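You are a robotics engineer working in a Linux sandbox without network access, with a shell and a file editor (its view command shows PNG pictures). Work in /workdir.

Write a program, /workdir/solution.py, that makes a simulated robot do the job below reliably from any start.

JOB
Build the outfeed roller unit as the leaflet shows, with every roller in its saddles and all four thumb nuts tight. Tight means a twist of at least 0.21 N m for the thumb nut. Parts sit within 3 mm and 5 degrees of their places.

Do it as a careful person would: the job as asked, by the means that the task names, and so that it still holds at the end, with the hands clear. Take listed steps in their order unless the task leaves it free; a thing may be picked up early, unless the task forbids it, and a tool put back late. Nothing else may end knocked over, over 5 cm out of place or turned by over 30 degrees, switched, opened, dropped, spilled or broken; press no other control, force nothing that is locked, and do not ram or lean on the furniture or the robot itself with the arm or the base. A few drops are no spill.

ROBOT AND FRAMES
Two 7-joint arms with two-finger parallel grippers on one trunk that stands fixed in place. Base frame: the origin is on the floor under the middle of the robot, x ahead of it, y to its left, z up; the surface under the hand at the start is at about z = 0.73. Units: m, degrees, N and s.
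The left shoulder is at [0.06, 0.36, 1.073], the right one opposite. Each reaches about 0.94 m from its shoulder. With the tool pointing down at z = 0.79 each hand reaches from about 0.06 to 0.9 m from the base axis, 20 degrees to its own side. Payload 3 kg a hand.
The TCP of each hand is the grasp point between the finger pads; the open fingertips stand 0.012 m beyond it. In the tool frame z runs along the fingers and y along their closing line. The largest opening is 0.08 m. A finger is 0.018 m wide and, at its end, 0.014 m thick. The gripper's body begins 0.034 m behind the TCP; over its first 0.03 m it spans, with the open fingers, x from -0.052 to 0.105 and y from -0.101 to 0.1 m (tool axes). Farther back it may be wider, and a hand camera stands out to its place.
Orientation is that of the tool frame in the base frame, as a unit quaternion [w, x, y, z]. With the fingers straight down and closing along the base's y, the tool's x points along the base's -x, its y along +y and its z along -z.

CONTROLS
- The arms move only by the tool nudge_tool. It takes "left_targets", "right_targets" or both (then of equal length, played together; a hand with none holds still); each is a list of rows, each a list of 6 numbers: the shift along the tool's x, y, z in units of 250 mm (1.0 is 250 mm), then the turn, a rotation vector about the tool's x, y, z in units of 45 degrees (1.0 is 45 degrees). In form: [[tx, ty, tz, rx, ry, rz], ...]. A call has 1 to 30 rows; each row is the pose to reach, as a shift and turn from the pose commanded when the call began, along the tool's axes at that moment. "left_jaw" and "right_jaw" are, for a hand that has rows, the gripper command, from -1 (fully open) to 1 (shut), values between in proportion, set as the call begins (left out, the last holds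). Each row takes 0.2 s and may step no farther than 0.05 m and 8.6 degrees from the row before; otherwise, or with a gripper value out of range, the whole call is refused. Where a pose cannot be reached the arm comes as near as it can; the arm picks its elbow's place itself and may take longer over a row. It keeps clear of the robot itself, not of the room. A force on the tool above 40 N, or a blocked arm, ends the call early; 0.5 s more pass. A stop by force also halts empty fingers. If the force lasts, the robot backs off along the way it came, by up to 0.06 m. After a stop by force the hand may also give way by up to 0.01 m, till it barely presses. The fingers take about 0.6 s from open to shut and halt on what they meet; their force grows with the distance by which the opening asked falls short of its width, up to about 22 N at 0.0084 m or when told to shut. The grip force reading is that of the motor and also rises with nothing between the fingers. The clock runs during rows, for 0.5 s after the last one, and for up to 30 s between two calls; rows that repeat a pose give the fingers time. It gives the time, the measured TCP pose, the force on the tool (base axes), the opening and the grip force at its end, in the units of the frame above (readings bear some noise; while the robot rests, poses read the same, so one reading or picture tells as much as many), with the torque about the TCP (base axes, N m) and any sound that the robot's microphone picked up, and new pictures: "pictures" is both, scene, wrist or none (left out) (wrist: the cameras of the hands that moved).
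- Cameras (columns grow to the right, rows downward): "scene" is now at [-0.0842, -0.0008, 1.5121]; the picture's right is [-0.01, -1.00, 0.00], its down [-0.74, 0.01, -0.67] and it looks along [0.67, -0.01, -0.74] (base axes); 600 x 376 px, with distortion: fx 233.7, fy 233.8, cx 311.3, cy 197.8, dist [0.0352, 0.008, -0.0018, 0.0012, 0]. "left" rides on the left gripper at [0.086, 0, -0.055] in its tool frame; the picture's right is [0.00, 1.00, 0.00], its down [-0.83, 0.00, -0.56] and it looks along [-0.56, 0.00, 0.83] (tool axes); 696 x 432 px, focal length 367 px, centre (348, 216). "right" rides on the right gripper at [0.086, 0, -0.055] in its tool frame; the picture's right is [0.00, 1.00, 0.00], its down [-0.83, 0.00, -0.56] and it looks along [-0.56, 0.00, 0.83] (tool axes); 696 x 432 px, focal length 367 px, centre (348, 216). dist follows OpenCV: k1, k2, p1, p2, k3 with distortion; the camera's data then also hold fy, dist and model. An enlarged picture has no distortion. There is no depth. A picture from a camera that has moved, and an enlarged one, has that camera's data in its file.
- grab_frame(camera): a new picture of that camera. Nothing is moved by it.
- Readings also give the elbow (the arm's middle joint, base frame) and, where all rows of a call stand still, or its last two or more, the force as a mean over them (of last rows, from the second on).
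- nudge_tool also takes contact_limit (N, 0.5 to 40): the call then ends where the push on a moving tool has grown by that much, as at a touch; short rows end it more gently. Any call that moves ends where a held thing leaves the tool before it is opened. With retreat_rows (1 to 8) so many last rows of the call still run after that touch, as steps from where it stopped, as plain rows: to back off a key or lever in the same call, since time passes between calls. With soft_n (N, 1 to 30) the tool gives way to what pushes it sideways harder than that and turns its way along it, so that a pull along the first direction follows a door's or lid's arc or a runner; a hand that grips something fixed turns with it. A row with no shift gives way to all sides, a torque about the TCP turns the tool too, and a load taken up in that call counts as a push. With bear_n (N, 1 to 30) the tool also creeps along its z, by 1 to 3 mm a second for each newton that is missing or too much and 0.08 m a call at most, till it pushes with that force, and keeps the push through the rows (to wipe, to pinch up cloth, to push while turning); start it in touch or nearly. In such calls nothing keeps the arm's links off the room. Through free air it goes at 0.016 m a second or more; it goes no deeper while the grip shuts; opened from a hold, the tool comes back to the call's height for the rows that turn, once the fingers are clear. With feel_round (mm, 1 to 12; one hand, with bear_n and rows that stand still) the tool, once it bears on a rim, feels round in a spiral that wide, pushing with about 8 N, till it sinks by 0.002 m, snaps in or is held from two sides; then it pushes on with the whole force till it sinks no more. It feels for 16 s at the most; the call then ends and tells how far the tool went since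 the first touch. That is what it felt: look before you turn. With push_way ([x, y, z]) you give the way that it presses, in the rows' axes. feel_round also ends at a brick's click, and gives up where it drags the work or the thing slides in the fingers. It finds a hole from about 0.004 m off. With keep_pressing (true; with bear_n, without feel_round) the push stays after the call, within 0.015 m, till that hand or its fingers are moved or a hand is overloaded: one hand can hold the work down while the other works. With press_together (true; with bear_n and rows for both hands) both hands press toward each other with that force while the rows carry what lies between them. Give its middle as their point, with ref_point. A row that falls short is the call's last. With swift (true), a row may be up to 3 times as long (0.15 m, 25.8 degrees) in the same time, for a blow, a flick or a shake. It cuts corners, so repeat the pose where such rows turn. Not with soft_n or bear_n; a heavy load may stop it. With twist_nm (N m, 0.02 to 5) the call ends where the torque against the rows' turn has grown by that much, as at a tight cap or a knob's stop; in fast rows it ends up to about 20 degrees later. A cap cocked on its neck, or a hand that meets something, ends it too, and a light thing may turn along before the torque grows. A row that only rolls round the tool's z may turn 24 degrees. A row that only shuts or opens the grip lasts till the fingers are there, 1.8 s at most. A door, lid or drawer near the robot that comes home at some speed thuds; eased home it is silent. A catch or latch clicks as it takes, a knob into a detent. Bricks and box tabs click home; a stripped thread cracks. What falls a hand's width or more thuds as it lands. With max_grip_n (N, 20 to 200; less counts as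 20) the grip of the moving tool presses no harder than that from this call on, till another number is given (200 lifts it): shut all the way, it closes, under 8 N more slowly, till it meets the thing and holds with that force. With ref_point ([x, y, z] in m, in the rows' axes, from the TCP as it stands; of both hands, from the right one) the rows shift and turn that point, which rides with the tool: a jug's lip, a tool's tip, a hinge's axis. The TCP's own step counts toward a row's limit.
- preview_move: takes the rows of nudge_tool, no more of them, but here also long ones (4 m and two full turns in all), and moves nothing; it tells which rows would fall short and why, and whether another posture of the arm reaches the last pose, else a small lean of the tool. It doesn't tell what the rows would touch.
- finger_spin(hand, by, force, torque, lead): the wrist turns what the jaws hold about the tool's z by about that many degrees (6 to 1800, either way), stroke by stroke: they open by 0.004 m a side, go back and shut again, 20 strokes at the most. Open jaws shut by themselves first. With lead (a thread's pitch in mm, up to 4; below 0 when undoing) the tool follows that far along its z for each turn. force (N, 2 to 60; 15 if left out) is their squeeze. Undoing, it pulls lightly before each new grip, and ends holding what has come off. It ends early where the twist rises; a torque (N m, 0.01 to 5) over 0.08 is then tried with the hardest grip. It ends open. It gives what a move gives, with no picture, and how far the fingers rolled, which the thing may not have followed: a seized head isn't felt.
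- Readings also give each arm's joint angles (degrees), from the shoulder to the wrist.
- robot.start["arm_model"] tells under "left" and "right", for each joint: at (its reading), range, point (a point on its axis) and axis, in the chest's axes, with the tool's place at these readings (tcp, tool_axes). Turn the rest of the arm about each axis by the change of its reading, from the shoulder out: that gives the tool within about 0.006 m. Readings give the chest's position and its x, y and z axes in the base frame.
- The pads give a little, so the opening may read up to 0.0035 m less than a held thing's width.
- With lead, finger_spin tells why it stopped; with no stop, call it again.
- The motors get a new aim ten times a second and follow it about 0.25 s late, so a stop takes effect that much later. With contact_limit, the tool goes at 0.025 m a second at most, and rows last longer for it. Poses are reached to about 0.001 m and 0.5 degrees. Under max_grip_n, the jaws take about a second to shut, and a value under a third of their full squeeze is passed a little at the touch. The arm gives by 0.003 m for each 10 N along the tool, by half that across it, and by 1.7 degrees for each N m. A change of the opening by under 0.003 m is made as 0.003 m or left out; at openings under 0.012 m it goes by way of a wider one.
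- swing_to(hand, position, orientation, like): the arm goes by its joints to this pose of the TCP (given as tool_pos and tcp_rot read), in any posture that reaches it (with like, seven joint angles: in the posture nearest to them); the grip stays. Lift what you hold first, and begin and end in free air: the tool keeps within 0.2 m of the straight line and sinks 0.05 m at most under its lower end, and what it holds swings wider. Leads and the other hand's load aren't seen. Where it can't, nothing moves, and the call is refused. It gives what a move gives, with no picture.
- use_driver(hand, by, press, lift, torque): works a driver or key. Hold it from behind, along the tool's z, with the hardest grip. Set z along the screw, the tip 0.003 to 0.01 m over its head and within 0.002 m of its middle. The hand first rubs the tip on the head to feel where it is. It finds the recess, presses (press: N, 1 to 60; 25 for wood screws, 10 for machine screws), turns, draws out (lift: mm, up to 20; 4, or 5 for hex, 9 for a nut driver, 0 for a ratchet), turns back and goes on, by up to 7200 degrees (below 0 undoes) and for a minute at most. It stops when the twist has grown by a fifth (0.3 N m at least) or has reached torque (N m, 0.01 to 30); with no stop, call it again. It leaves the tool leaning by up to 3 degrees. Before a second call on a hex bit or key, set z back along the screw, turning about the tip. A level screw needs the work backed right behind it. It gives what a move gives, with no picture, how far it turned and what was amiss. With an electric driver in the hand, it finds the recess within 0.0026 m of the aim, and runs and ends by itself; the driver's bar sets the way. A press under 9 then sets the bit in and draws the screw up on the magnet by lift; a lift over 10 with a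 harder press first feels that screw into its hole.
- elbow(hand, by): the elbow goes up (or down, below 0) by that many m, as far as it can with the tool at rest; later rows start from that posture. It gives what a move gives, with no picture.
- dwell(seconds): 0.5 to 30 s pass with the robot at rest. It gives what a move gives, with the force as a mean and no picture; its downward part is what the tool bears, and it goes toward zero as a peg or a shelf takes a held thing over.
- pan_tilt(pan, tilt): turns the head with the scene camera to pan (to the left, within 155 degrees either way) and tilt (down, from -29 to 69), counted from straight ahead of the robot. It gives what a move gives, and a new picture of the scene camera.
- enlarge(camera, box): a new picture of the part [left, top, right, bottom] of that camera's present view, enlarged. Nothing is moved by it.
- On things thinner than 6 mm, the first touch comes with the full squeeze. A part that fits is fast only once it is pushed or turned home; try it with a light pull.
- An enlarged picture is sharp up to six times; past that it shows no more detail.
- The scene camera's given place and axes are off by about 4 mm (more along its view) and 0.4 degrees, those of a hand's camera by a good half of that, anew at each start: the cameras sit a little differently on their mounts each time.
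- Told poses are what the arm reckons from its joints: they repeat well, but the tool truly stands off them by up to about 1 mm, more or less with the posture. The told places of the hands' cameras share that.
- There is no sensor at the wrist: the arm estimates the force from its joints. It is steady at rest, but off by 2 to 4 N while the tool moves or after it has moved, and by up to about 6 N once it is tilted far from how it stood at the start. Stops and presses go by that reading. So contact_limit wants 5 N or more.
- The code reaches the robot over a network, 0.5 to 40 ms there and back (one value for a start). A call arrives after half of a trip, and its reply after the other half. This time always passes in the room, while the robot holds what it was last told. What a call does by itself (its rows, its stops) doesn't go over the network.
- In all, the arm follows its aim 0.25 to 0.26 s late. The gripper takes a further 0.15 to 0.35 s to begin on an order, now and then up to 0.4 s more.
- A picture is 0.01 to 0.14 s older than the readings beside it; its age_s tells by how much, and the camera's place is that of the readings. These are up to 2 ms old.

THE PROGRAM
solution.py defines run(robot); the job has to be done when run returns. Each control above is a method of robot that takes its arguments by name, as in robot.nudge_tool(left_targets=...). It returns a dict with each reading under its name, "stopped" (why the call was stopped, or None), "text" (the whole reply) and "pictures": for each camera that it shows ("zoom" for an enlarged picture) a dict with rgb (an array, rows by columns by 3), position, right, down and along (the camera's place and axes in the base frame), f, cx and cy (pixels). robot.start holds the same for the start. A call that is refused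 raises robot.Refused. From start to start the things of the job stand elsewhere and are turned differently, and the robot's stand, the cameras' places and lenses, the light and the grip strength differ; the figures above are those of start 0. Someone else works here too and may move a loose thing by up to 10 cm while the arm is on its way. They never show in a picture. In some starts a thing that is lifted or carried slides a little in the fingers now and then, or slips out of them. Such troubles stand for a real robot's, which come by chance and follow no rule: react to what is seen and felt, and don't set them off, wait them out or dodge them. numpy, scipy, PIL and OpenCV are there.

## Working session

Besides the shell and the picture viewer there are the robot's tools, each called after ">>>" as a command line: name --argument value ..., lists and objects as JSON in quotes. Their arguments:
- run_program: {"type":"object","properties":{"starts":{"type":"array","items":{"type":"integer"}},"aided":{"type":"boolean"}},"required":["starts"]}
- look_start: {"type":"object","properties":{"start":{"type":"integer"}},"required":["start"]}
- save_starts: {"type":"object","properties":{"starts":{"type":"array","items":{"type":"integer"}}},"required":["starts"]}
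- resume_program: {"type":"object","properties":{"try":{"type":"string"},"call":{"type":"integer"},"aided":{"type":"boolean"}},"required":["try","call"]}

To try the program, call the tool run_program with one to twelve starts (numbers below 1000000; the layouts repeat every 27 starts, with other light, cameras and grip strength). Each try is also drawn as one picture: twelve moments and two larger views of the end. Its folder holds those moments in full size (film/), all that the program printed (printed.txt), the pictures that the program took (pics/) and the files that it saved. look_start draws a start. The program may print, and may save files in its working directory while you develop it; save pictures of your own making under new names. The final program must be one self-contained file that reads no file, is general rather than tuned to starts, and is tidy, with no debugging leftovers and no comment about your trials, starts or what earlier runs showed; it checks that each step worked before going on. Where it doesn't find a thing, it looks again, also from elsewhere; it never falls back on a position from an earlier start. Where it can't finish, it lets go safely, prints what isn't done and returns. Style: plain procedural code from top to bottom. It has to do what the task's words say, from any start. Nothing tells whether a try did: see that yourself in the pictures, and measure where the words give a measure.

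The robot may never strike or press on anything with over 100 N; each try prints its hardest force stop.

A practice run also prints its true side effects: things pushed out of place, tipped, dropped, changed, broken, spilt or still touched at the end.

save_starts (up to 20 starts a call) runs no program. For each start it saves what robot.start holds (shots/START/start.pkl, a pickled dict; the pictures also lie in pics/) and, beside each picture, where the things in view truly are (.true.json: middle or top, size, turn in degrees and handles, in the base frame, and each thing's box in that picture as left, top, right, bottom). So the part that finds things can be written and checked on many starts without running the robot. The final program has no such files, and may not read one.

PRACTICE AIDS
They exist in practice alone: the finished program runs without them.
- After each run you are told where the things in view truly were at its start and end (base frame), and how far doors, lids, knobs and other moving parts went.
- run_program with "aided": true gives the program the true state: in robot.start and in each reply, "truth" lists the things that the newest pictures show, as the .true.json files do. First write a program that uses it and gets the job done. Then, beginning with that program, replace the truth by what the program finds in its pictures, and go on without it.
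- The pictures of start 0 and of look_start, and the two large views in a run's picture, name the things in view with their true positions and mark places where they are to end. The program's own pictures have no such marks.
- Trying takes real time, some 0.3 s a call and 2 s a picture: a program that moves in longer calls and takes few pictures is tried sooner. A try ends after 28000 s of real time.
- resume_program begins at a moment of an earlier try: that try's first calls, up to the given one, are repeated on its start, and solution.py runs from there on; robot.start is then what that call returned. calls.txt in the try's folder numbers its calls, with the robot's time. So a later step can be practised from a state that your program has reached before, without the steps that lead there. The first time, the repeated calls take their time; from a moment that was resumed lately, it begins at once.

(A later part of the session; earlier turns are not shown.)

```bash
cd /workdir; sort -k5 -n -t' ' /tmp/mem.log | awk '{print $4}' | sort -n | tail -1; pkill -f 'free -m'; python3 dev/brief.py 030_start84 030_start56 | cut -c1-260
```

```text
3192
## 030_start84 (3 plain) 
survey True [sid [68 69] sad [70 68 73 68 70 77 71 55] rol [67 64 64 61] kee [68 70] thu [68 69 71 59] bas [73] mat [80] rol [74] sti [90] lea [74]]
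c115 rai (921,-182,742) u0.0 r c36.3 w32+25 l38 noseat noins:p73 REF down
c142 rai#1 (567,-132,751) u-0.0 r c16.0 w32+25 l23 noseat noins:p78 e(1,0,3) down
c163 rai#2 (839,-203,757) r c9.4 w32+25 l8 noseat noins:p83 STOP[nudge_tool stopped in row 4 (right hand): the held thing left the] down +rai searched
c198 rai (834,-241,756) r c9.4 w32+25 l7 noseat noins:p92 down
c219 rai#1 (585,-79,757) r c2.6 w26+17 l7 S0
c247 sad (665,-290,750) r c2.4 w24+25 l0 e(1,0,9) felt(-2,0,-10) S5
c274 sad (607,-271,751) r c3.5 w24+25 l15 e(0,0,10) felt(0,1,0) S4
c301 sad (504,-99,739) u0.0 l c13.1 w24+25 l45 e(0,0,10) felt(0,1,-1) S3
c330 sad (505,-237,739) u0.0 l c14.8 w24+25 l37 noseat noins:p130 down
c351 sad#1 (705,-50,768) r c2.4 w24+25 l0 S2
c379 sad (543,-330,750) r c4.2 w16+25 l0 STOP[nudge_tool stopped in row 2 (right hand): the held thing left the] load!w0.0:p143 noins:p143 down +sad searched
c440 sad (510,-384,737) u-0.0 r c22.1 w24+25 l16 load!w24.0:p160 noins:p160 down
c461 sad#1 (555,-211,746) u0.0 notake:p164
c469 sad#2 (555,-211,746) u-0.0 +sad LOST:p166 notake:p166 searched
c477 sad (590,-250,747) u-0.0 r c27.7 w24+25 l15 noseat noins:p169 LOST:p171 down searched
c546 sad (810,-515,737) u0.0 r c19.3 w24+25 l23 noseat noins:p188 STOP[swing_to stopped (right hand): the held thing left the tool; the ] SOUND ['heard: thud'] down +sad searched
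c584 sad (839,-338,750) r c5.1 w16+25 l8 noseat noins:p201 e(0,0,13) LOST:p203 down searched +sad? searched
c813 sad (769,48,767) u0.0 LOST:p323 notake:p323 searched +sad +sad searched
c1025 sad (634,-122,792) LOST:p447 notake:p447 searched
c1058 sad (637,0,789) u-0.0 LOST:p455 notake:p455 +sad? searched
c1090 sad (644,31,799) u0.0 +sad LOST:p463 notake:p463 +sad? searched
c1120 sad (645,-6,793) u0.9 LOST:p471 notake:p471 searched
c1152 sad (768,52,779) u0.0 +sad? LOST:p479 notake:p479 +sad searched
c1182 sad (783,-55,793) u0.9 LOST:p487 notake:p487 searched
c1220 sad (855,70,747) u-0.1 LOST:p496 notake:p496 searched searched searched
Not done: 2 x saddle not in place, 4 x roller not in place, 2 x keeper strip not in place, 4 x thumb nut not in place
END real 3355
## 030_start56 (11 plain) 
survey True [sid [67 62] sad [63 66 69 73 68 64 67 61] rol [63 64 60 59] kee [72 70] thu [73 62 63 65] bas [71] mat [79] rol [71] sti [90] lea [66]]
c82 rai (854,59,756) l c10.1 w32+25 l15 noseat noins:p60 e(0,0,3) down
c102 rai#1 (721,60,774) l c1.6 w26+25 l0 S1
c178 sad (516,101,743) u0.9 l c5.2 w16+25 l8 S3
c232 sad (501,-48,738) u0.0 r c16.0 w24+25 l31 noseat noins:p107 down
c253 sad#1 (636,-165,751) l c2.8 w24+25 l7 S4
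c281 sad (518,-112,746) u0.9 l c5.2 w16+25 l7 e(0,0,10) felt(-4,0,0)
c308 sad#1 (640,-34,779) l c4.5 w16+25 l0 S7
c332 sad (912,-178,736) u0.0 r c40.3 w24+11 l29 noseat noins:p136 down
c355 sad#1 (582,-157,746) u-0.0 l c14.8 w24+25 l38 STOP[nudge_tool stopped in row 2 (left hand): the force on the tool pa] noseat noins:p141 down
c378 sad#2 (569,-178,749) l c4.2 w16+25 l0 S6
c404 sad (887,-229,749) r c11.4 w24+25 l23 noseat noins:p154 down
c427 sad#1 (618,-183,750) r c4.2 w16+25 l0 S1
c453 sad (520,-298,746) u0.9 r c7.1 w16+25 l21 noseat noins:p169 down
c480 sad#1 (614,-161,749) r c6.0 w16+25 l15 load!w15.4:p177 S0
c668 nut (851,-127,742) r c12.0 w29+25 l15 noseat noins:p232 down
c734 nut#1 (595,-166,746) l c2.3 w29+25 l0 sp1110 S3 sp1030 S3 sp850 S3 sp670 S3 sp639 S3 sp851 S3 sp850 S3
c864 nut (904,-281,743) u-0.0 r c31.2 w29+25 l22 noseat noins:p281 down
c887 nut#1 (581,-187,753) u0.0 r c16.6 w29+25 l39 noseat noins:p286 down
c908 nut#2 (572,-173,745) l c2.3 w29+25 l0 sp950 S2 sp1010 S2 sp237 S2 sp851 S3 sp1030 S3 sp1030 S3 sp478 S3
The roller unit is built and its thumb nuts are tight.
END real 2423
```

```bash
cd /workdir; ls; wc -l src/*.py; ls -d tries/030* 2>/dev/null | head -20; cat dev/why.py | head -60
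```

```text
dev
pics
py
runs
shots
solution.py
src
start0
v
   92 src/a_geometry.py
   77 src/b_shapes.py
   99 src/c_parts.py
  186 src/d_edges.py
  190 src/e_search.py
   72 src/f_motion.py
  164 src/g_room.py
  105 src/h_looking.py
  202 src/i_finding.py
  146 src/j_planning.py
  254 src/k_handling.py
   82 src/l_job.py
 1669 total
from rl import *
run=sys.argv[1]; ims=[]
for kind,vs,ts,truth,k,h in loadlog(run):
    if kind=='again' and vs[-1]['n'] in map(int,sys.argv[2:]):
        T=logthings(ts); part=T[k]; V=[logview(run,p) for p in vs]; before=part.pose
        job=Record(things=T,base=[t for t in T if t.model is BASE][0],floor=[t for t in T if t.model is MAT][0].pose[2,3]-.009); others=others_than(job,part)
        def spy(view,p,scr):
            _,n,m,s,L=match_edges(view,p.model,p.pose,.9*MM,scr); W=L[:,None] if p.model.outline else (n@view.pose[:3,:3]@spokes(Z,12).T)**4
            return round(float(np.min(agreement(m,s,.6*MM)@W/(W.sum(0)+2))),2)
        g['spot']=lambda *a:None
        r=find_again(job,V,part)
        print(vs[-1]['n'],r,mm(before[:3,3]),mm(part.pose[:3,3]),part.pose[2,:3],'sup %.2f'%support(V,part.model,part.pose,others),[spy(v,part,others) for v in V],'possible',is_possible(job,part),'floor',mm(job.floor),[(t['centre'],t['yaw'],t['tilt']) for t in truth if part.model.name.split()[-1] in t['name'] and np.linalg.norm(part.pose[:3,3]-t['centre'])<.12])
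        ims+=[full(v,[(part.model,part.pose)],.6) if part.model.outline else cv2.resize(crop(v,[(part.model,part.pose)],part.pose[:3,3],100,2)[76:324],(418,259)) for v in V]
save(ims,4)
```

```bash
cd /workdir; python3 dev/brief.py 030_start84 | cut -c1-260
```

```text
## 030_start84 (3 plain) 
survey True [sid [68 69] sad [70 68 73 68 70 77 71 55] rol [67 64 64 61] kee [68 70] thu [68 69 71 59] bas [73] mat [80] rol [74] sti [90] lea [74]]
c115 rai (921,-182,742) u0.0 r c36.3 w32+25 l38 noseat noins:p73 REF down
c142 rai#1 (567,-132,751) u-0.0 r c16.0 w32+25 l23 noseat noins:p78 e(1,0,3) down
c163 rai#2 (839,-203,757) r c9.4 w32+25 l8 noseat noins:p83 STOP[nudge_tool stopped in row 4 (right hand): the held thing left the] down +rai searched
c198 rai (834,-241,756) r c9.4 w32+25 l7 noseat noins:p92 down
c219 rai#1 (585,-79,757) r c2.6 w26+17 l7 S0
c247 sad (665,-290,750) r c2.4 w24+25 l0 e(1,0,9) felt(-2,0,-10) S5
c274 sad (607,-271,751) r c3.5 w24+25 l15 e(0,0,10) felt(0,1,0) S4
c301 sad (504,-99,739) u0.0 l c13.1 w24+25 l45 e(0,0,10) felt(0,1,-1) S3
c330 sad (505,-237,739) u0.0 l c14.8 w24+25 l37 noseat noins:p130 down
c351 sad#1 (705,-50,768) r c2.4 w24+25 l0 S2
c379 sad (543,-330,750) r c4.2 w16+25 l0 STOP[nudge_tool stopped in row 2 (right hand): the held thing left the] load!w0.0:p143 noins:p143 down +sad searched
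c440 sad (510,-384,737) u-0.0 r c22.1 w24+25 l16 load!w24.0:p160 noins:p160 down
c461 sad#1 (555,-211,746) u0.0 notake:p164
c469 sad#2 (555,-211,746) u-0.0 +sad LOST:p166 notake:p166 searched
c477 sad (590,-250,747) u-0.0 r c27.7 w24+25 l15 noseat noins:p169 LOST:p171 down searched
c546 sad (810,-515,737) u0.0 r c19.3 w24+25 l23 noseat noins:p188 STOP[swing_to stopped (right hand): the held thing left the tool; the ] SOUND ['heard: thud'] down +sad searched
c584 sad (839,-338,750) r c5.1 w16+25 l8 noseat noins:p201 e(0,0,13) LOST:p203 down searched +sad? searched
c813 sad (769,48,767) u0.0 LOST:p323 notake:p323 searched +sad +sad searched
c1025 sad (634,-122,792) LOST:p447 notake:p447 searched
c1058 sad (637,0,789) u-0.0 LOST:p455 notake:p455 +sad? searched
c1090 sad (644,31,799) u0.0 +sad LOST:p463 notake:p463 +sad? searched
c1120 sad (645,-6,793) u0.9 LOST:p471 notake:p471 searched
c1152 sad (768,52,779) u0.0 +sad? LOST:p479 notake:p479 +sad searched
c1182 sad (783,-55,793) u0.9 LOST:p487 notake:p487 searched
c1220 sad (855,70,747) u-0.1 LOST:p496 notake:p496 searched searched searched
Not done: 2 x saddle not in place, 4 x roller not in place, 2 x keeper strip not in place, 4 x thumb nut not in place
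END real 3355
```

```bash
cd /workdir; cat src/i_finding.py src/e_search.py
```

```text
# ---------------------------------------------------------------- keeping track of the things

CONVINCING = 0.45
LOW, HIGH = 0.035, 0.08


def things_of(job, model):
    return [thing for thing in job.things if thing.model is model]


def loose_parts(job, model):
    return [part for part in things_of(job, model) if part.seat is None]


def free_seats(job, model):
    return sorted(set(range(model.count)) - {part.seat for part in things_of(job, model)})


def others_than(job, thing):
    return [other for other in job.things if other is not thing]


def forget(job, part):
    job.things, job.last_seen = others_than(job, part), part.pose[:3, 3]


def is_possible(job, part):
    """Tells whether a part can be where it seems: at a free seat, or neither in the air nor inside anything else."""
    seats = job.base.pose @ part.model.seats[free_seats(job, part.model)]
    if part.seat is not None or np.any(distance(seats, part.pose) < 0.01):
        return True
    points = apply(part.pose, np.r_[part.model.points, 0.5 * part.model.points])
    if not part.model.outline and height_over(cv2.dilate(relief(job, part).fine, np.ones((9, 9))), points) > 6 * MM:
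        return False
    return not is_sunk(part, job.things, 5.5 * MM) and all(
        inside(other.model, apply(inverse(other.pose), points), -3.2 * MM).mean() < 0.1
        and distance(other.pose, part.pose) > 0.01 for other in others_than(job, part))


def misfit(model, pose, goal):
    """How far a part's pose is from a goal: across and upwards in mm, and in degrees, its symmetries aside."""
    relative = inverse(goal) @ pose
    if model is ROLLER or model is NUT:
        angle = arc(abs(relative[0, 0]) if model is ROLLER else relative[2, 2])
    else:
        angle = angle_of(relative[:3, :3] @ model.symmetries).min()
    shift = (pose - goal)[:3, 3] / MM
    return np.hypot(*shift[:2]), shift[2], angle


def settle(job, part):
    """Notes in which seat a part sits, if in any. A nut counts from the tip of its stud on."""
    part.seat = None
    for seat in free_seats(job, part.model):
        off = np.abs(misfit(part.model, part.pose, job.base.pose @ part.model.seats[seat]))
        if np.all(off < ((6, 10, 8) if part.model is NUT else (3, 3, 6))):
            part.seat = seat
    if part.seat is not None and part.model is not NUT:
        part.pose = job.base.pose @ part.model.seats[part.seat]


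def bodies_of(things):
    """The corners of the things' solids, with a margin."""
    return [apply(thing.pose, solid.corners + 2 * MM * np.sign(solid.corners - solid.corners.mean(0)))
            for thing in things for solid in thing.model.solids]


def spot(job, views, model, top):
    """Adds the missing parts of a kind that the views show, up to that height over the table.
    Each round takes the clearest finds, which then no longer draw seeds from the others."""
    for least in (0.56, CONVINCING):
        if len(views) < 2 or len(things_of(job, model)) == model.count:
            return
        known = bodies_of(thing for thing in job.things if thing.seat is None and thing.model not in (BASE, MAT))
        rest, finds = [masked_view(view, known) for view in views], []
        for seed in outline_seeds(rest, model, top) if model.outline else tint_seeds(rest, model, relief(job), top):
            find = identify(views, model, seed, job.things)
            if find and find.support > least and is_borne_out(views, find, job.things):
                finds.append(find)
                add_part(job, find, 0.62)
            if len(things_of(job, model)) == model.count:
                return
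        for find in sorted(finds, key=lambda find: -find.support):
            add_part(job, find, least)


def add_part(job, find, least):
    if find.support > least and len(things_of(job, find.model)) < find.model.count and find not in job.things:
        settle(job, find)
        if is_possible(job, find):
            job.things.append(find)


def find_again(job, views, part):
    """Measures a part anew where it should be, as lying flat unless it clearly doesn't. If it isn't there, it is
    forgotten and sought elsewhere in the views."""
    others = others_than(job, part)
    found = best_fit(views, part.model, [part.pose], others, trust=(5, 5, 5, 10, 10, 10))
    if found.support < 0.6 or not part.model.outline:
        found = likeliest([found, identify(views, part.model, levelled(part.pose), others) or found], others)
    flat = best_fit(views, part.model, [squared(found.pose)], others, reaches=(1.5, 1, 0.7),
                    trust=(5, 5, 5, 0.1, 0.1, 10))
    if angle_of(flat.pose[:3, :3].T @ found.pose[:3, :3]) < 9 and flat.support > found.support - 0.1:
        found.pose = flat.pose
    if found.support > CONVINCING and any(shows(view, found, others) for view in views):
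        part.pose = found.pose
        settle(job, part)
        if is_possible(job, part):
            return True
    forget(job, part)
    spot(job, views, part.model, HIGH)
    return False


def put_base(job, pose):
    """Notes the base's pose. What is built on it goes along, and all else follows a correction of its height."""
    change, rise = pose @ inverse(job.base.pose), (pose - job.base.pose)[2, 3]
    for thing in others_than(job, job.base):
        thing.pose = raised(thing.pose, rise) if thing.seat is None else change @ thing.pose
    job.base.pose, job.floor = pose, job.floor + rise


def measure_unit(job, views):
    """Measures the base with all that is built on it. Tells whether it is there."""
    built = [part for part in job.things if part.seat is not None and part.model is not NUT]
    whole = compound([(BASE, np.eye(4))] + [(part.model, part.model.seats[part.seat]) for part in built])
    screens = [part for part in job.things if part.model in PARTS and part not in built]
    found = best_fit(views, whole, [levelled(job.base.pose)], screens, reaches=(4, 3, 2, 1.2, 0.8, 0.7),
                     trust=(3, 3, 1, 0.1, 0.1, 0.6))
    if found.support > 0.35:
        put_base(job, found.pose)
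    return found.support > 0.35


def area(middle, half_x, half_y):
    """Points spread over a rectangle of the table."""
    return grid(np.linspace(-half_x, half_x, 9), np.linspace(-half_y, half_y, 19), (0.015,)) + np.r_[middle[:2], TABLE]


def find_obstacle(job, views, model, starts, reaches, trust):
    """Seeks a thing that only stands in the way, from rough starts."""
    job.things = [thing for thing in job.things if thing.model is not model]
    found = best_fit(views, model, starts, job.things, 2.5 * MM, reaches=reaches, trust=trust)
    if found.support > 0.35:
        job.things.append(found)


def overview(job):
    """Finds the middle of the work and the leaflet, roughly, with the head's camera."""
    high, wide = note(job, job.robot.pan_tilt(pan=0, tilt=40))["pictures"]["scene"]["rgb"].shape[:2]
    box = [wide * 2 // 9, high * 2 // 9, wide * 7 // 9, high * 7 // 9]
    view = make_view(job.robot.enlarge(camera="scene", box=box)["pictures"]["zoom"])
    middle = outline_seeds([view], BASE, LOW)[0][:3, 3]
    places = grid(np.arange(0.25, 0.4, 0.03), np.arange(-0.16, 0.17, 0.04), (0,)) + np.r_[middle[:2], TABLE + 0.129]
    starts = combined(frame(places), frame(rotation=turns(Z, (-97, -90, -83)) @ turn(X, 60)))
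    find_obstacle(job, [view], LEAFLET, starts, (25, 15, 8, 4), (30, 30, 1, 0.5, 0.5, 8))
    return middle


def survey(job, middle, half_x=0.23, half_y=0.47):
    """Looks over the table from high up and finds all loose things afresh. Tells whether the base was found."""
    views = look_over(job, area(middle, half_x, half_y), 0.33, 3)
    finds = [identify(views, BASE, seed, ()) for seed in outline_seeds(views, BASE, LOW)[:6]]
    base = max((find for find in finds if find), key=lambda find: find.support, default=None)
    if base is None or base.support < CONVINCING:
        return False
    job.base = job.base or base
    job.base.seen = True
    poses = levelled(base.pose) @ frame(rotation=HALF_TURNS)
    put_base(job, poses[np.argmax(poses[:, :3, 0] @ job.base.pose[:3, 0])])
    job.things = [job.base] + [thing for thing in job.things if thing.seat is not None or thing.model is LEAFLET]
    for leaflet in things_of(job, LEAFLET):
        leaflet.pose = fit(views, LEAFLET, leaflet.pose, (8, 5, 3), (8, 8, 1, 0.5, 0.5, 2))
    starts = job.base.pose @ frame(grid((-0.04, 0, 0.04), (-0.04, 0, 0.04), (-0.018,)))
    find_obstacle(job, views, MAT, starts, (25, 15, 8, 4, 2.5), (40, 40, 0.5, 0.1, 0.1, 5))
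    job.floor = min([job.base.pose[2, 3] - 0.018] + [mat.pose[2, 3] - 0.009 for mat in things_of(job, MAT)])
    for model in (KEEPER, RAIL, ROLLER):
        spot(job, views, model, LOW)
    for mat in things_of(job, MAT):
        for model, aside, yaw in ((RACK, 0.28, 0), (STICKS, 0.34, 90)):
            starts = mat.pose @ frame(grid((-aside, aside), (-0.02, 0, 0.02), (model.size[2] / 2,)), turn(Z, yaw))
            find_obstacle(job, views, model, starts, (8, 5, 3), (15, 15, 0.5, 0.1, 0.1, 2))
    for model in (NUT, SADDLE):
        spot(job, views, model, LOW)
    return True


def search_near(job, model):
    """Seeks a part of this kind around the place where one was lost."""
    if len(things_of(job, model)) < model.count:
        spot(job, look_over(job, area(job.last_seen, 0.12, 0.12), 0.2, 3), model, HIGH)
    job.last_seen = None


def search(job, model):
    """Seeks the parts of this kind afresh, all over the table and then further out."""
    job.things = [thing for thing in job.things if thing not in loose_parts(job, model)]
    for half_x, half_y in ((0.23, 0.47), (0.33, 0.6)):
        if not loose_parts(job, model) and free_seats(job, model):
            spot(job, look_over(job, area(job.base.pose[:3, 3], half_x, half_y), 0.33, 3), model, HIGH)


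# ---------------------------------------------------------------- finding the parts

TABLE = 0.73
CELL = 2.5 * MM
CORNER = np.array([0.25, -0.75])
CELLS = (330, 600)
BINS = 12


def pixel_size(view, place):
    return np.linalg.norm(place - view.eye) / view.focal


def level_for(view, place, size):
    """The level of a view's pyramid whose pixels come nearest to that size at that place."""
    return int(np.clip(np.log2(size / pixel_size(view, place)) + 0.5, 0, 4))


def from_above(view, image, height):
    """A picture (at any level of its pyramid) laid on the level grid at that height, and where it is valid."""
    lens = np.array([[view.focal, 0, view.centre[0]], [0, view.focal, view.centre[1]], [0, 0, 1]])
    mapping = lens @ view.pose[:3, :3].T @ np.c_[Y * CELL, X * CELL, np.r_[CORNER, height] - view.eye]
    scale = 2.0 ** np.round(np.log2(image.shape[1] / view.open.shape[1]))
    laid = cv2.warpPerspective(image, np.diag([scale, scale, 1]) @ mapping, CELLS[::-1],
                               flags=cv2.INTER_LINEAR | cv2.WARP_INVERSE_MAP, borderMode=cv2.BORDER_REPLICATE)
    valid = cv2.warpPerspective(view.open, mapping, CELLS[::-1], flags=cv2.INTER_NEAREST | cv2.WARP_INVERSE_MAP)
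    near = cv2.circle(np.zeros(CELLS, np.uint8), tuple(((view.eye[:2] - CORNER) / CELL)[::-1].astype(int).tolist()),
                      int(1.6 * max(view.eye[2] - height, 0) / CELL), 1, -1)
    return laid, cv2.erode(valid & near, np.ones((3, 3)))


def directed_edges(image):
    """For each direction of edge (counted from the rows' way towards the columns'), its strength from 0 to 1."""
    down, right = (cv2.Sobel(image, cv2.CV_32F, *order, scale=0.25) for order in ((0, 1), (1, 0)))
    dd, rr, dr = (cv2.GaussianBlur(cv2.transform(product, np.ones((1, 3))), (3, 3), 0.6)
                  for product in (down * down, right * right, down * right))
    slopes = [np.sqrt(np.maximum(dd * np.float32(s * s) + rr * np.float32(c * c) - dr * np.float32(2 * s * c), 0))
              for s, c in ((np.sin(a), np.cos(a)) for a in np.arange(BINS) * np.pi / BINS)]
    clean = np.maximum(np.array(slopes) - 1.5 * np.roll(slopes, BINS // 2, axis=0), 0)
    return clean / (clean + 0.12)


def direction_bin(along):
    return np.round(np.arctan2(along[..., 1], along[..., 0]) / np.pi * BINS).astype(int) % BINS


def best_peaks(scores, apart, count):
    """The cells of the highest local maxima."""
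    rows, columns = np.nonzero((scores >= cv2.dilate(scores, np.ones((apart, apart)))) & (scores > 0))
    order = np.argsort(-scores[rows, columns])[:count]
    return list(zip(rows[order], columns[order]))


def plan_of(views, height, tint):
    """Seen from above: the edges that the views agree on at that height, and last where they show a tint."""
    total, count = np.zeros((BINS + 1,) + CELLS, np.float32), np.zeros(CELLS, np.float32)
    for view in views:
        level = level_for(view, np.r_[view.eye[:2], height], 0.7 * CELL)
        laid, valid = from_above(view, logarithm(view.levels[level]), height)
        left, top, wide, high = cv2.boundingRect(valid)
        part = slice(top, top + high), slice(left, left + wide)
        if min(wide, high) > 4:
            layers = [cv2.dilate(edges, np.ones((2, 2))) for edges in directed_edges(laid[part])]
            total[(...,) + part] += np.array(layers + [np.clip(laid[part] @ np.float32(tint), 0, 1)]) * valid[part]
            count += valid
    return np.pad((255 * total / (count + 0.2)).astype(np.uint8), ((0, 0), (80, 80), (80, 80)))


def outline_seeds(views, model, top):
    """Poses at which a long part's outline lies on edges and its middle has its tint, the likeliest first."""
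    flat = shape("outline", model.solids, model.outline, 10)
    outline, tangents = flat.points, flat.tangents
    spine = np.outer(np.linspace(-0.48, 0.48, len(outline) // 2), X * model.size[0])
    best, choice = np.zeros(CELLS, np.float32), np.zeros(CELLS + (2,))
    for height in TABLE - model.corners[:, 2].min() + np.arange(0, top, 9 * MM):
        plan = plan_of(views, height + outline[0, 2], model.tint)
        for yaw in np.arange(0, 180, 0.7 / model.size[0]):
            cells = np.round(np.r_[outline, spine] @ turn(Z, yaw).T / CELL).astype(int) + 80
            layers = np.r_[direction_bin(tangents @ turn(Z, yaw).T), [BINS] * len(spine)]
            score = np.zeros(CELLS, np.uint16)
            for (row, column, _), layer in zip(cells, layers):
                score += plan[layer, row:row + CELLS[0], column:column + CELLS[1]]
            better = score > best
            best[better], choice[better] = score[better], (height, yaw)
    return [frame(np.r_[CORNER + np.multiply(cell, CELL), choice[cell][0]], turn(Z, choice[cell][1]))
            for cell in best_peaks(best, 9, 6 + 6 * model.count)]


def tint_seeds(views, model, maps, top):
    """Places just over a surface where several views show a patch of a small part's tint, the likeliest first."""
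    patches = []
    for view in views:
        below = np.r_[view.eye[:2], TABLE]
        level = level_for(view, below, 2 * MM)
        size = model.size[0] / pixel_size(view, below) / 2 ** level
        tint = cv2.GaussianBlur(logarithm(view.levels[level]) @ np.float32(model.tint), (0, 0), size / 10)
        steps = np.round(1.1 * size * spokes(Z, 16)[:, :2]).astype(int)
        around = np.sort([np.roll(tint, step, (0, 1)) for step in steps], axis=0)
        stands_out = np.clip(tint - (around[9] + around[13]) / 2, 0, None)
        patches.append(cv2.GaussianBlur(stands_out / (stands_out + 0.4), (0, 0), size / 5))
    heights, scores = TABLE + np.arange(0.008, top, 0.006), []
    lowest, highest = (cv2.resize(level, CELLS[::-1], interpolation=cv2.INTER_NEAREST)
                       for level in (maps.fine, maps.coarse))
    for height in heights:
        laid, valid = (np.array(a) for a in zip(*(from_above(v, patch, height) for v, patch in zip(views, patches))))
        seen = laid * valid
        score = np.sort(seen, axis=0)[-2] + seen.sum(0) / (valid.sum(0, dtype=np.float32) + 0.5)
        scores.append(score * (height > lowest) * (height < highest + 0.024))
    return [frame(np.r_[CORNER + np.multiply(cell, CELL), heights[np.argmax([score[cell] for score in scores])]])
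            for cell in best_peaks(np.max(scores, axis=0), 7, 12 + 5 * model.count)]


def seeing(views, model, pose, count):
    """The views that show a part best."""
    shares = [in_sight(view, project(view, apply(pose, model.corners))[0]).mean() for view in views]
    order = np.argsort([pixel_size(view, pose[:3, 3]) / (share + 0.01) for view, share in zip(views, shares)])
    return [views[i] for i in order[:count] if shares[i] >= (0.25 if model.outline else 0.9)]


def likely_poses(views, model, seed):
    """Tries a part in all its rests around a seed; gives the poses whose edges the views show best."""
    poses, scores, place = seed @ frame(rotation=model.rests), 0, seed[:3, 3]
    shifts = grid(*[np.arange(-reach, reach + 0.1, 2.5) * MM for reach in model.doubt]) @ seed[:3, :3].T
    for view in views:
        level = level_for(view, place, (1.6 if model.outline else 0.9) * MM)
        points, tangents, seen = visible_edges(model, poses, view.eye)
        pixels = project(view, points)[0]
        seen &= in_sight(view, pixels)
        if not seen.any(axis=1).all():
            continue
        directions = direction_bin((project(view, points + tangents * MM)[0] - pixels)[..., ::-1])[seen]
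        spots = np.round(pixels[seen] / 2 ** level).astype(int)
        moves = np.round((project(view, place + shifts)[0] - project(view, place)[0]) / 2 ** level).astype(int)
        low = spots.min(0) + moves.min(0) - 2
        wide, high = (spots.max(0) + moves.max(0) + 3 - low).tolist()
        window = cv2.warpAffine(view.levels[level], np.c_[np.eye(2), -low], (wide, high),
                                borderMode=cv2.BORDER_REPLICATE)
        strength = np.array([cv2.GaussianBlur(cv2.dilate(edges, np.ones((2, 2))), (3, 3), 0)
                             for edges in directed_edges(logarithm(window))])
        moves, back = np.unique(moves @ (1, wide), return_inverse=True)
        indices = np.split(directions * wide * high + (spots - low) @ (1, wide), np.cumsum(seen.sum(1))[:-1])
        sums = np.array([strength.ravel()[index[:, None] + moves].sum(0) for index in indices])
        scores = scores + (sums / np.sqrt(seen.sum(1, keepdims=True) + 10))[:, back]
    if not np.ndim(scores):
        return []
    return [shifted(poses[i], shifts[scores[i].argmax()]) for i in np.argsort(-scores.max(1))[:6]]


def is_sunk(find, things, depth=3.5 * MM):
    """Tells whether a find reaches that deep into the table, the mat or the base."""
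    corners = apply(find.pose, find.model.corners)
    grounds = [thing for thing in things if thing.model in (MAT, BASE)]
    return corners[:, 2].min() < TABLE - depth or any(
        inside(ground.model, apply(inverse(ground.pose), corners), -depth).any() for ground in grounds)


def likeliest(finds, things):
    """Of several readings of one place, the one that explains most edges well and doesn't sink into the ground."""
    most = max(find.edges for find in finds) + 1
    return max(finds, key=lambda find: find.support * np.sqrt(find.edges / most) - 0.25 * is_sunk(find, things))


def identify(views, model, seed, screens):
    """The thing that fits best near a seed, whichever way it lies; None where the views don't show that place."""
    views = seeing(views, model, seed, 4)
    starts = likely_poses(views, model, seed)
    if len(views) < 2 or not starts:
        return None
    rough = likeliest(fits(views, model, starts, screens, reaches=(3, 2, 1.2)), screens)
    if not model.outline and rough.support > 0.35 and (distance(rough.pose, seed) > 4 * MM or is_sunk(rough, screens)):
        middle = rough.pose[:3, 3] + 0.01 * Z * is_sunk(rough, screens)
        starts = likely_poses(views, model, frame(middle, seed[:3, :3]))
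        rough = likeliest(fits(views, model, starts + [rough.pose], screens, reaches=(3, 2, 1.2)), screens)
    return best_fit(views, model, [rough.pose], screens, reaches=(1.2, 0.8, 0.6))


def is_borne_out(views, find, screens):
    """Tells whether a view shows a find all by itself, and a strip also shows its colour along its middle."""
    if not any(shows(view, find, screens) for view in seeing(views, find.model, find.pose, 5)):
        return False
    if find.model not in STRIPS:
        return True
    spine, tints = apply(find.pose, np.outer(np.linspace(-0.48, 0.48, 40), X * find.model.size[0])), []
    for view in views:
        pixels = project(view, spine)[0]
        columns, rows = pixels[in_sight(view, pixels)].astype(int).T
        tints += list(logarithm(view.levels[0][rows, columns]) @ find.model.tint)
    return len(tints) > 0 and np.median(tints) > -0.1
```

```bash
cd /workdir; cat src/k_handling.py src/l_job.py
```

```text
# ---------------------------------------------------------------- handling the parts

TWIST = 0.32
ROLL_TO_SPIN = -90


def beside(job, hand, pose, height, model):
    """A pose over this one, to its side and towards the end of a long part, for a second view. A rail is rather
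    held over the base than beside it, where it would hide the base's edge."""
    shifts = grid((0.02 + model.size[0] / 4, 0, -0.03), (-0.045, 0.045), (0,))
    poses = raised(pose @ frame(shifts), height)
    costs = np.minimum(strain(job, hand, poses), 50) + (0, 0, 5, 5, 8, 8)
    return poses[np.argmin(costs + 50 * distance(poses, job.base.pose) * (model is RAIL))]


def is_holding(job, hand, part):
    return abs(opening(job, hand) - part.width + MM) < 3 * MM


def measure_load(job, hand, view):
    """Measures how the carried part sits in the fingers: as it was gripped, unless it has clearly slid since.
    Tells whether it is held and could be made out."""
    if not is_holding(job, hand, job.load):
        return False
    part, views = job.load, [in_tool_frame(view)]
    screens = [Record(model=thing.model, pose=inverse(view.tool) @ thing.pose) for thing in job.things]
    pivot = inverse(part.gripped)[:3, 3] * X
    how = dict(screens=screens, tolerance=0.3 * MM, reaches=(2, 1.2, 0.8, 0.5, 0.4), prior=part.gripped, pivot=pivot)
    sag = 2 if part.model.outline else 1
    found = best_fit(views, part.model, [part.held], trust=(0.4, 0.2, 0.4, 0.3, sag, 0.15), **how)
    moved = distance(found.pose @ frame(pivot), part.gripped @ frame(pivot)) > 2 * MM
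    if found.support < 0.6 or moved:
        slides = grid((0, -4, 4), (0,), (0, -4, 4, 8)) * MM
        tips = turns(Y, np.array([0, -1, 1]) * (4 if part.model.outline else 14))
        middle = (part.held @ frame(pivot))[:3, 3]
        starts = combined(frame(middle + slides), frame(rotation=tips)) @ shifted(part.held, -middle)
        slid = best_fit(views, part.model, starts, trust=(4, 0.2, 6, 0.3, 15, 0.15), **how)
        if slid.support > max(found.support + (-0.02 if moved else 0.12), 0.48):
            found, part.gripped = slid, slid.pose
    if found.support > 0.3:
        part.held = found.pose
    return found.support > 0.3


def carrying_view(job, hand):
    """Measures the carried part, and gives the view without it; None if the part couldn't be measured."""
    view = snap(job, hand)
    if not measure_load(job, hand, view):
        return None
    job.load.pose = view.tool @ job.load.held
    return masked_view(view, bodies_of([job.load]))


def look_closely(job, part, plan):
    """Measures a part from beside and from over a planned grip. Tells whether it lies loose where it was thought to."""
    expected = part.pose
    views = [look_from(job, plan.hand, pose)
             for pose in (beside(job, plan.hand, plan.pose, 0.09, part.model), raised(plan.pose, 0.04))]
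    return (find_again(job, views, part) and part.seat is None and distance(part.pose, expected) < 0.012
            and shows(views[-1], part, others_than(job, part)))


def take(job, part, plan):
    """Grips a part and lifts it. Tells whether it is held."""
    hand = plan.hand
    if not travel(job, hand, raised(plan.pose, 0.03), plan.opening):
        return False
    move(job, hand, plan.pose, contact_limit=8)
    short = (inverse(tool_pose(job, hand)) @ plan.pose)[:3, 3]
    if np.linalg.norm(short) < 5 * MM:
        set_jaws(job, hand, 0)
        part.held = part.gripped = shifted(plan.held, np.clip(short, -2 * MM, 2 * MM) * (1, 0, 1))
        part.width, part.origin = plan.width, plan.pose @ plan.held
        if is_holding(job, hand, part):
            job.things, job.load = others_than(job, part), part
        else:
            set_jaws(job, hand, plan.opening)
    move(job, hand, raised(plan.pose, 0.04))
    return job.load is part


def let_go(job, hand):
    """Opens the fingers, rises, and looks where the part has come to lie."""
    part, pose = job.load, tool_pose(job, hand)
    set_jaws(job, hand, part.width + leeway_at(relief(job), pose, part.width))
    part.pose, job.load = pose @ part.held, None
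    job.things.append(part)
    check(job, hand, part)


def check(job, hand, part):
    """Rises from a part and measures it from two sides. Tells whether it is in a seat."""
    pose = tool_pose(job, hand)
    move(job, hand, raised(pose, 0.04))
    views = [look_from(job, hand, pose) for pose in (raised(pose, 0.04), beside(job, hand, pose, 0.08, part.model))]
    if distance(pose, job.base.pose) < 0.19:
        measure_unit(job, [masked_view(view, bodies_of([part])) for view in views])
    return find_again(job, views, part) and part.seat is not None


def set_down(job, hand):
    """Sets the carried part down on a free place; if it has slipped out, notes where to seek it."""
    for _ in range(4):
        goal = plan_rest(job, hand)
        if opening(job, hand) < 5 * MM or travel(job, hand, raised(goal, 0.02), clearance=0.01):
            break
    if opening(job, hand) > 5 * MM:
        move(job, hand, raised(goal, 0.004), raised(goal, -0.001), contact_limit=7)
    if opening(job, hand) > 5 * MM:
        let_go(job, hand)
    else:
        job.last_seen, job.load = (tool_pose(job, hand) @ job.load.held)[:3, 3], None


def seat_as_seen(job, view, place):
    """Where the carried part is to go. A saddle goes by its rail, which has play on the studs."""
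    seat = job.base.pose @ place
    if job.load.model is not SADDLE:
        return seat
    rail = min(things_of(job, RAIL), key=lambda rail: distance(rail.pose, seat))
    seen = best_fit([view], RAIL, [rail.pose], others_than(job, rail), reaches=(1.5, 1, 0.7),
                    trust=(0.6, 0.6, 0.2, 0.1, 0.1, 0.2))
    return seen.pose @ inverse(rail.pose) @ seat


def go_round(job, hand):
    """Presses the tool down a little and takes it round in a level spiral, outwards and back."""
    radii = np.minimum(1.5 + np.arange(27) / 6, np.arange(26, -1, -1) / 1.2) * MM
    move(job, hand, *shifted(raised(tool_pose(job, hand), -2.5 * MM), radii[:, None] * np.tile(spokes(Z, 9), (3, 1))))


def sway(job, hand, pivot):
    """Swings the tool to and fro about a stud, sinking a little meanwhile."""
    angles = np.sin(np.arange(1, 25) * np.pi / 6) * np.repeat((1.0, 1.6), 12)
    swings = frame(pivot - np.outer(np.linspace(0.5, 2.5, 24), Z * MM), turn(Z, angles)) @ frame(-pivot)
    move(job, hand, *(swings @ tool_pose(job, hand)))


def caught_ends(job, hand, seat):
    """The holes of the carried strip, and which of them stand on the tips of their studs."""
    holes = apply(tool_pose(job, hand) @ job.load.held, np.outer((-128, 128), X * MM))
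    return holes, holes[:, 2] > seat[2, 3] + job.load.model.entry - 3.5 * MM


def thread(job, hand, seat):
    """Lowers a strip just onto its studs and seeks those that it misses, for pushed on with one end caught it would
    jam. Tells whether both are in."""
    for _ in range(4):
        move(job, hand, raised(seat @ inverse(job.load.held), job.load.model.entry - 6 * MM), contact_limit=10)
        if not carrying_view(job, hand):
            return False
        holes, caught = caught_ends(job, hand, seat)
        if not caught.any():
            return True
        if caught.all():
            go_round(job, hand)
        else:
            sway(job, hand, holes[caught.argmin()])
    return False


def push_home(job, hand, seat, depth):
    """Lowers the carried part by that depth into its seat. If it is caught on a rim, it feels round for the way in."""
    part = job.load
    move(job, hand, raised(seat @ inverse(part.held), depth + 0.004))
    if part.model in STRIPS and not thread(job, hand, seat):
        return
    goal = seat @ inverse(part.held)
    height = (tool_pose(job, hand) - goal)[2, 3]
    move(job, hand, raised(goal, height - MM), raised(goal, -0.7 * MM), contact_limit=10)
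    if part.model in (SADDLE, ROLLER) and abs((tool_pose(job, hand) - goal)[2, 3] - depth) < 4.5 * MM:
        down = (-tool_pose(job, hand)[2, :3]).tolist()
        note(job, job.robot.nudge_tool(**{hand + "_targets": [[0] * 6] * 2}, bear_n=10, feel_round=3, push_way=down))


def aim(job, hand, place):
    """Carries the part over a place in the unit, and looks from beside and there. Gives the seat as seen, or None."""
    part = job.load
    lookout = beside(job, hand, job.base.pose @ place @ inverse(part.held), part.model.entry + 0.06, part.model)
    far = carrying_view(job, hand) if travel(job, hand, lookout, clearance=0.015) else None
    if not far:
        return None
    measure_unit(job, [far])
    over = raised(job.base.pose @ place @ inverse(part.held), part.model.entry + 0.012)
    near = carrying_view(job, hand) if travel(job, hand, over) else None
    if not near or plan_seat(job, hand) is None:
        return None
    job.base.seen = measure_unit(job, [far, near])
    return seat_as_seen(job, near, place) if job.base.seen else None


def insert(job, hand):
    """Brings the carried part to a seat and pushes it home. Tells whether it is there."""
    part, model = job.load, job.load.model
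    rest = 7.3 * MM * (model is NUT)
    for _ in range(3):
        place = plan_seat(job, hand) if carrying_view(job, hand) else None
        seat = None if place is None else aim(job, hand, place)
        if seat is None:
            return False
        push_home(job, hand, raised(seat, rest), model.entry - rest)
        carrying_view(job, hand)
        across, up, angle = misfit(model, tool_pose(job, hand) @ part.held, raised(seat, rest))
        down = (up < model.entry / MM / 2 and not caught_ends(job, hand, seat)[1].any()) if model in STRIPS else up < 3
        if is_holding(job, hand, part) and down and across < 4.5 and angle < 6:
            return True
        move(job, hand, raised(tool_pose(job, hand), model.entry + 0.02 - up * MM))
    return False


def spin(job, hand):
    """Spins the nut between the fingers on. Tells whether the twist rose to the torque wanted."""
    reply = note(job, job.robot.finger_spin(hand=hand, by=1800, force=15, torque=TWIST, lead=1.25))
    return "torque asked" in (reply["stopped"] or "")


def tighten(job, nut):
    """Goes on spinning a nut, taking it anew each time, till it is seen to be down and felt to be tight."""
    for _ in range(6):
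        poses = within_reach(job, frame(nut.pose[:3, 3])) @ frame(9.8 * MM * Z, tool_turn(np.arange(0, 360, 15)))
        hand = job.hand = min(HANDS, key=lambda hand: strain(job, hand, poses).min() + (hand != job.hand))
        goal = poses[np.argmin(abs(posture(job, hand, poses)[:, 6] - ROLL_TO_SPIN))]
        if not travel(job, hand, raised(goal, 0.025), 0.044) or not move(job, hand, goal, contact_limit=8):
            continue
        resisted = spin(job, hand)
        if not check(job, hand, nut):
            return
        nut.tight = resisted and misfit(NUT, nut.pose, job.base.pose @ NUT.seats[nut.seat])[1] < 3.5
        if nut.tight:
            return


def fit_part(job, part):
    """One try to bring a part nearer to its seat."""
    part.tries += 1
    rough = plan_grip(job, part, HANDS)
    if rough is None:
        return
    hand = job.hand = rough.hand
    plan = plan_grip(job, part, [hand]) if look_closely(job, part, rough) else None
    job.tried.append((plan or rough).pose)
    if plan is None or not take(job, part, plan):
        return
    if not insert(job, hand):
        set_down(job, hand)
    elif part.model is not NUT:
        let_go(job, hand)
    else:
        spin(job, hand)
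        let_go(job, hand)
        if part.seat is not None:
            tighten(job, part)


# ---------------------------------------------------------------- the job

def new_job(robot):
    """All that the program knows, as it stands at the start."""
    start = robot.start
    job = Record(robot=robot, readings=dict(start), hand="right", chance=np.random.default_rng(0),
                 things=[], base=None, floor=TABLE, load=None, last_seen=None, tried=[],
                 shoulders={}, mounts={}, corrections={}, shots={}, lenses={})
    for hand in HANDS:
        job.shoulders[hand] = np.add(start["arm_model"][hand]["point"][0], start["chest position"])
        job.mounts[hand] = inverse(tool_pose(job, hand)) @ camera_pose(start["pictures"][hand])
        job.corrections[hand], job.shots[hand] = np.eye(4), []
        job.lenses[hand] = in_tool_frame(tool_view(job, hand, start["pictures"][hand]))
    return job


def fit_all(job, model):
    """Seats all parts of a kind, the nearest first, but those last that give trouble. Tells whether that worked."""
    searches = 0
    for _ in range(12 + 6 * model.count):
        if not job.base.seen and not survey(job, job.base.pose[:3, 3]):
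            break
        if job.last_seen is not None:
            search_near(job, model)
        if not free_seats(job, model):
            break
        if all(part.tries >= 6 for part in loose_parts(job, model)):
            if searches == 4:
                break
            searches += 1
            search(job, model)
        parts = loose_parts(job, model)
        if parts:
            fit_part(job, min(parts, key=lambda part: (part.tries // 3, distance(part.pose, job.base.pose))))
    return not free_seats(job, model)


def build(job):
    """Goes through the leaflet's steps, as far as they succeed."""
    middle = overview(job)
    if not survey(job, middle) and not survey(job, middle, 0.33, 0.6):
        return
    for model in PARTS:
        if not fit_all(job, model):
            return
    for nut in things_of(job, NUT):
        if not nut.tight:
            tighten(job, nut)


def clear_hands(job):
    """Sets down what is still held, and takes both arms away from the work."""
    for hand in (job.hand, other_hand(job.hand)):
        try:
            if job.load is not None:
                set_down(job, hand)
            park(job, hand)
        except Exception as trouble:
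            print(f"The {hand} hand may not be clear: {trouble!r}")
            job.load = None


def report(job):
    counts = {model.name: len(free_seats(job, model)) for model in PARTS}
    missing = [f"{count} x {name} not in place" for name, count in counts.items() if count]
    missing += ["a thumb nut not tight" for nut in things_of(job, NUT) if nut.seat is not None and not nut.tight]
    print("Not done: " + ", ".join(missing) if missing else "The roller unit is built and its thumb nuts are tight.")


def run(robot):
    job = new_job(robot)
    try:
        for hand in HANDS:
            park(job, hand)
            calibrate(job, hand, [doubled_picture(job, hand)])
        build(job)
    except Exception as trouble:
        print("Stopped:", repr(trouble))
    clear_hands(job)
    report(job)
```

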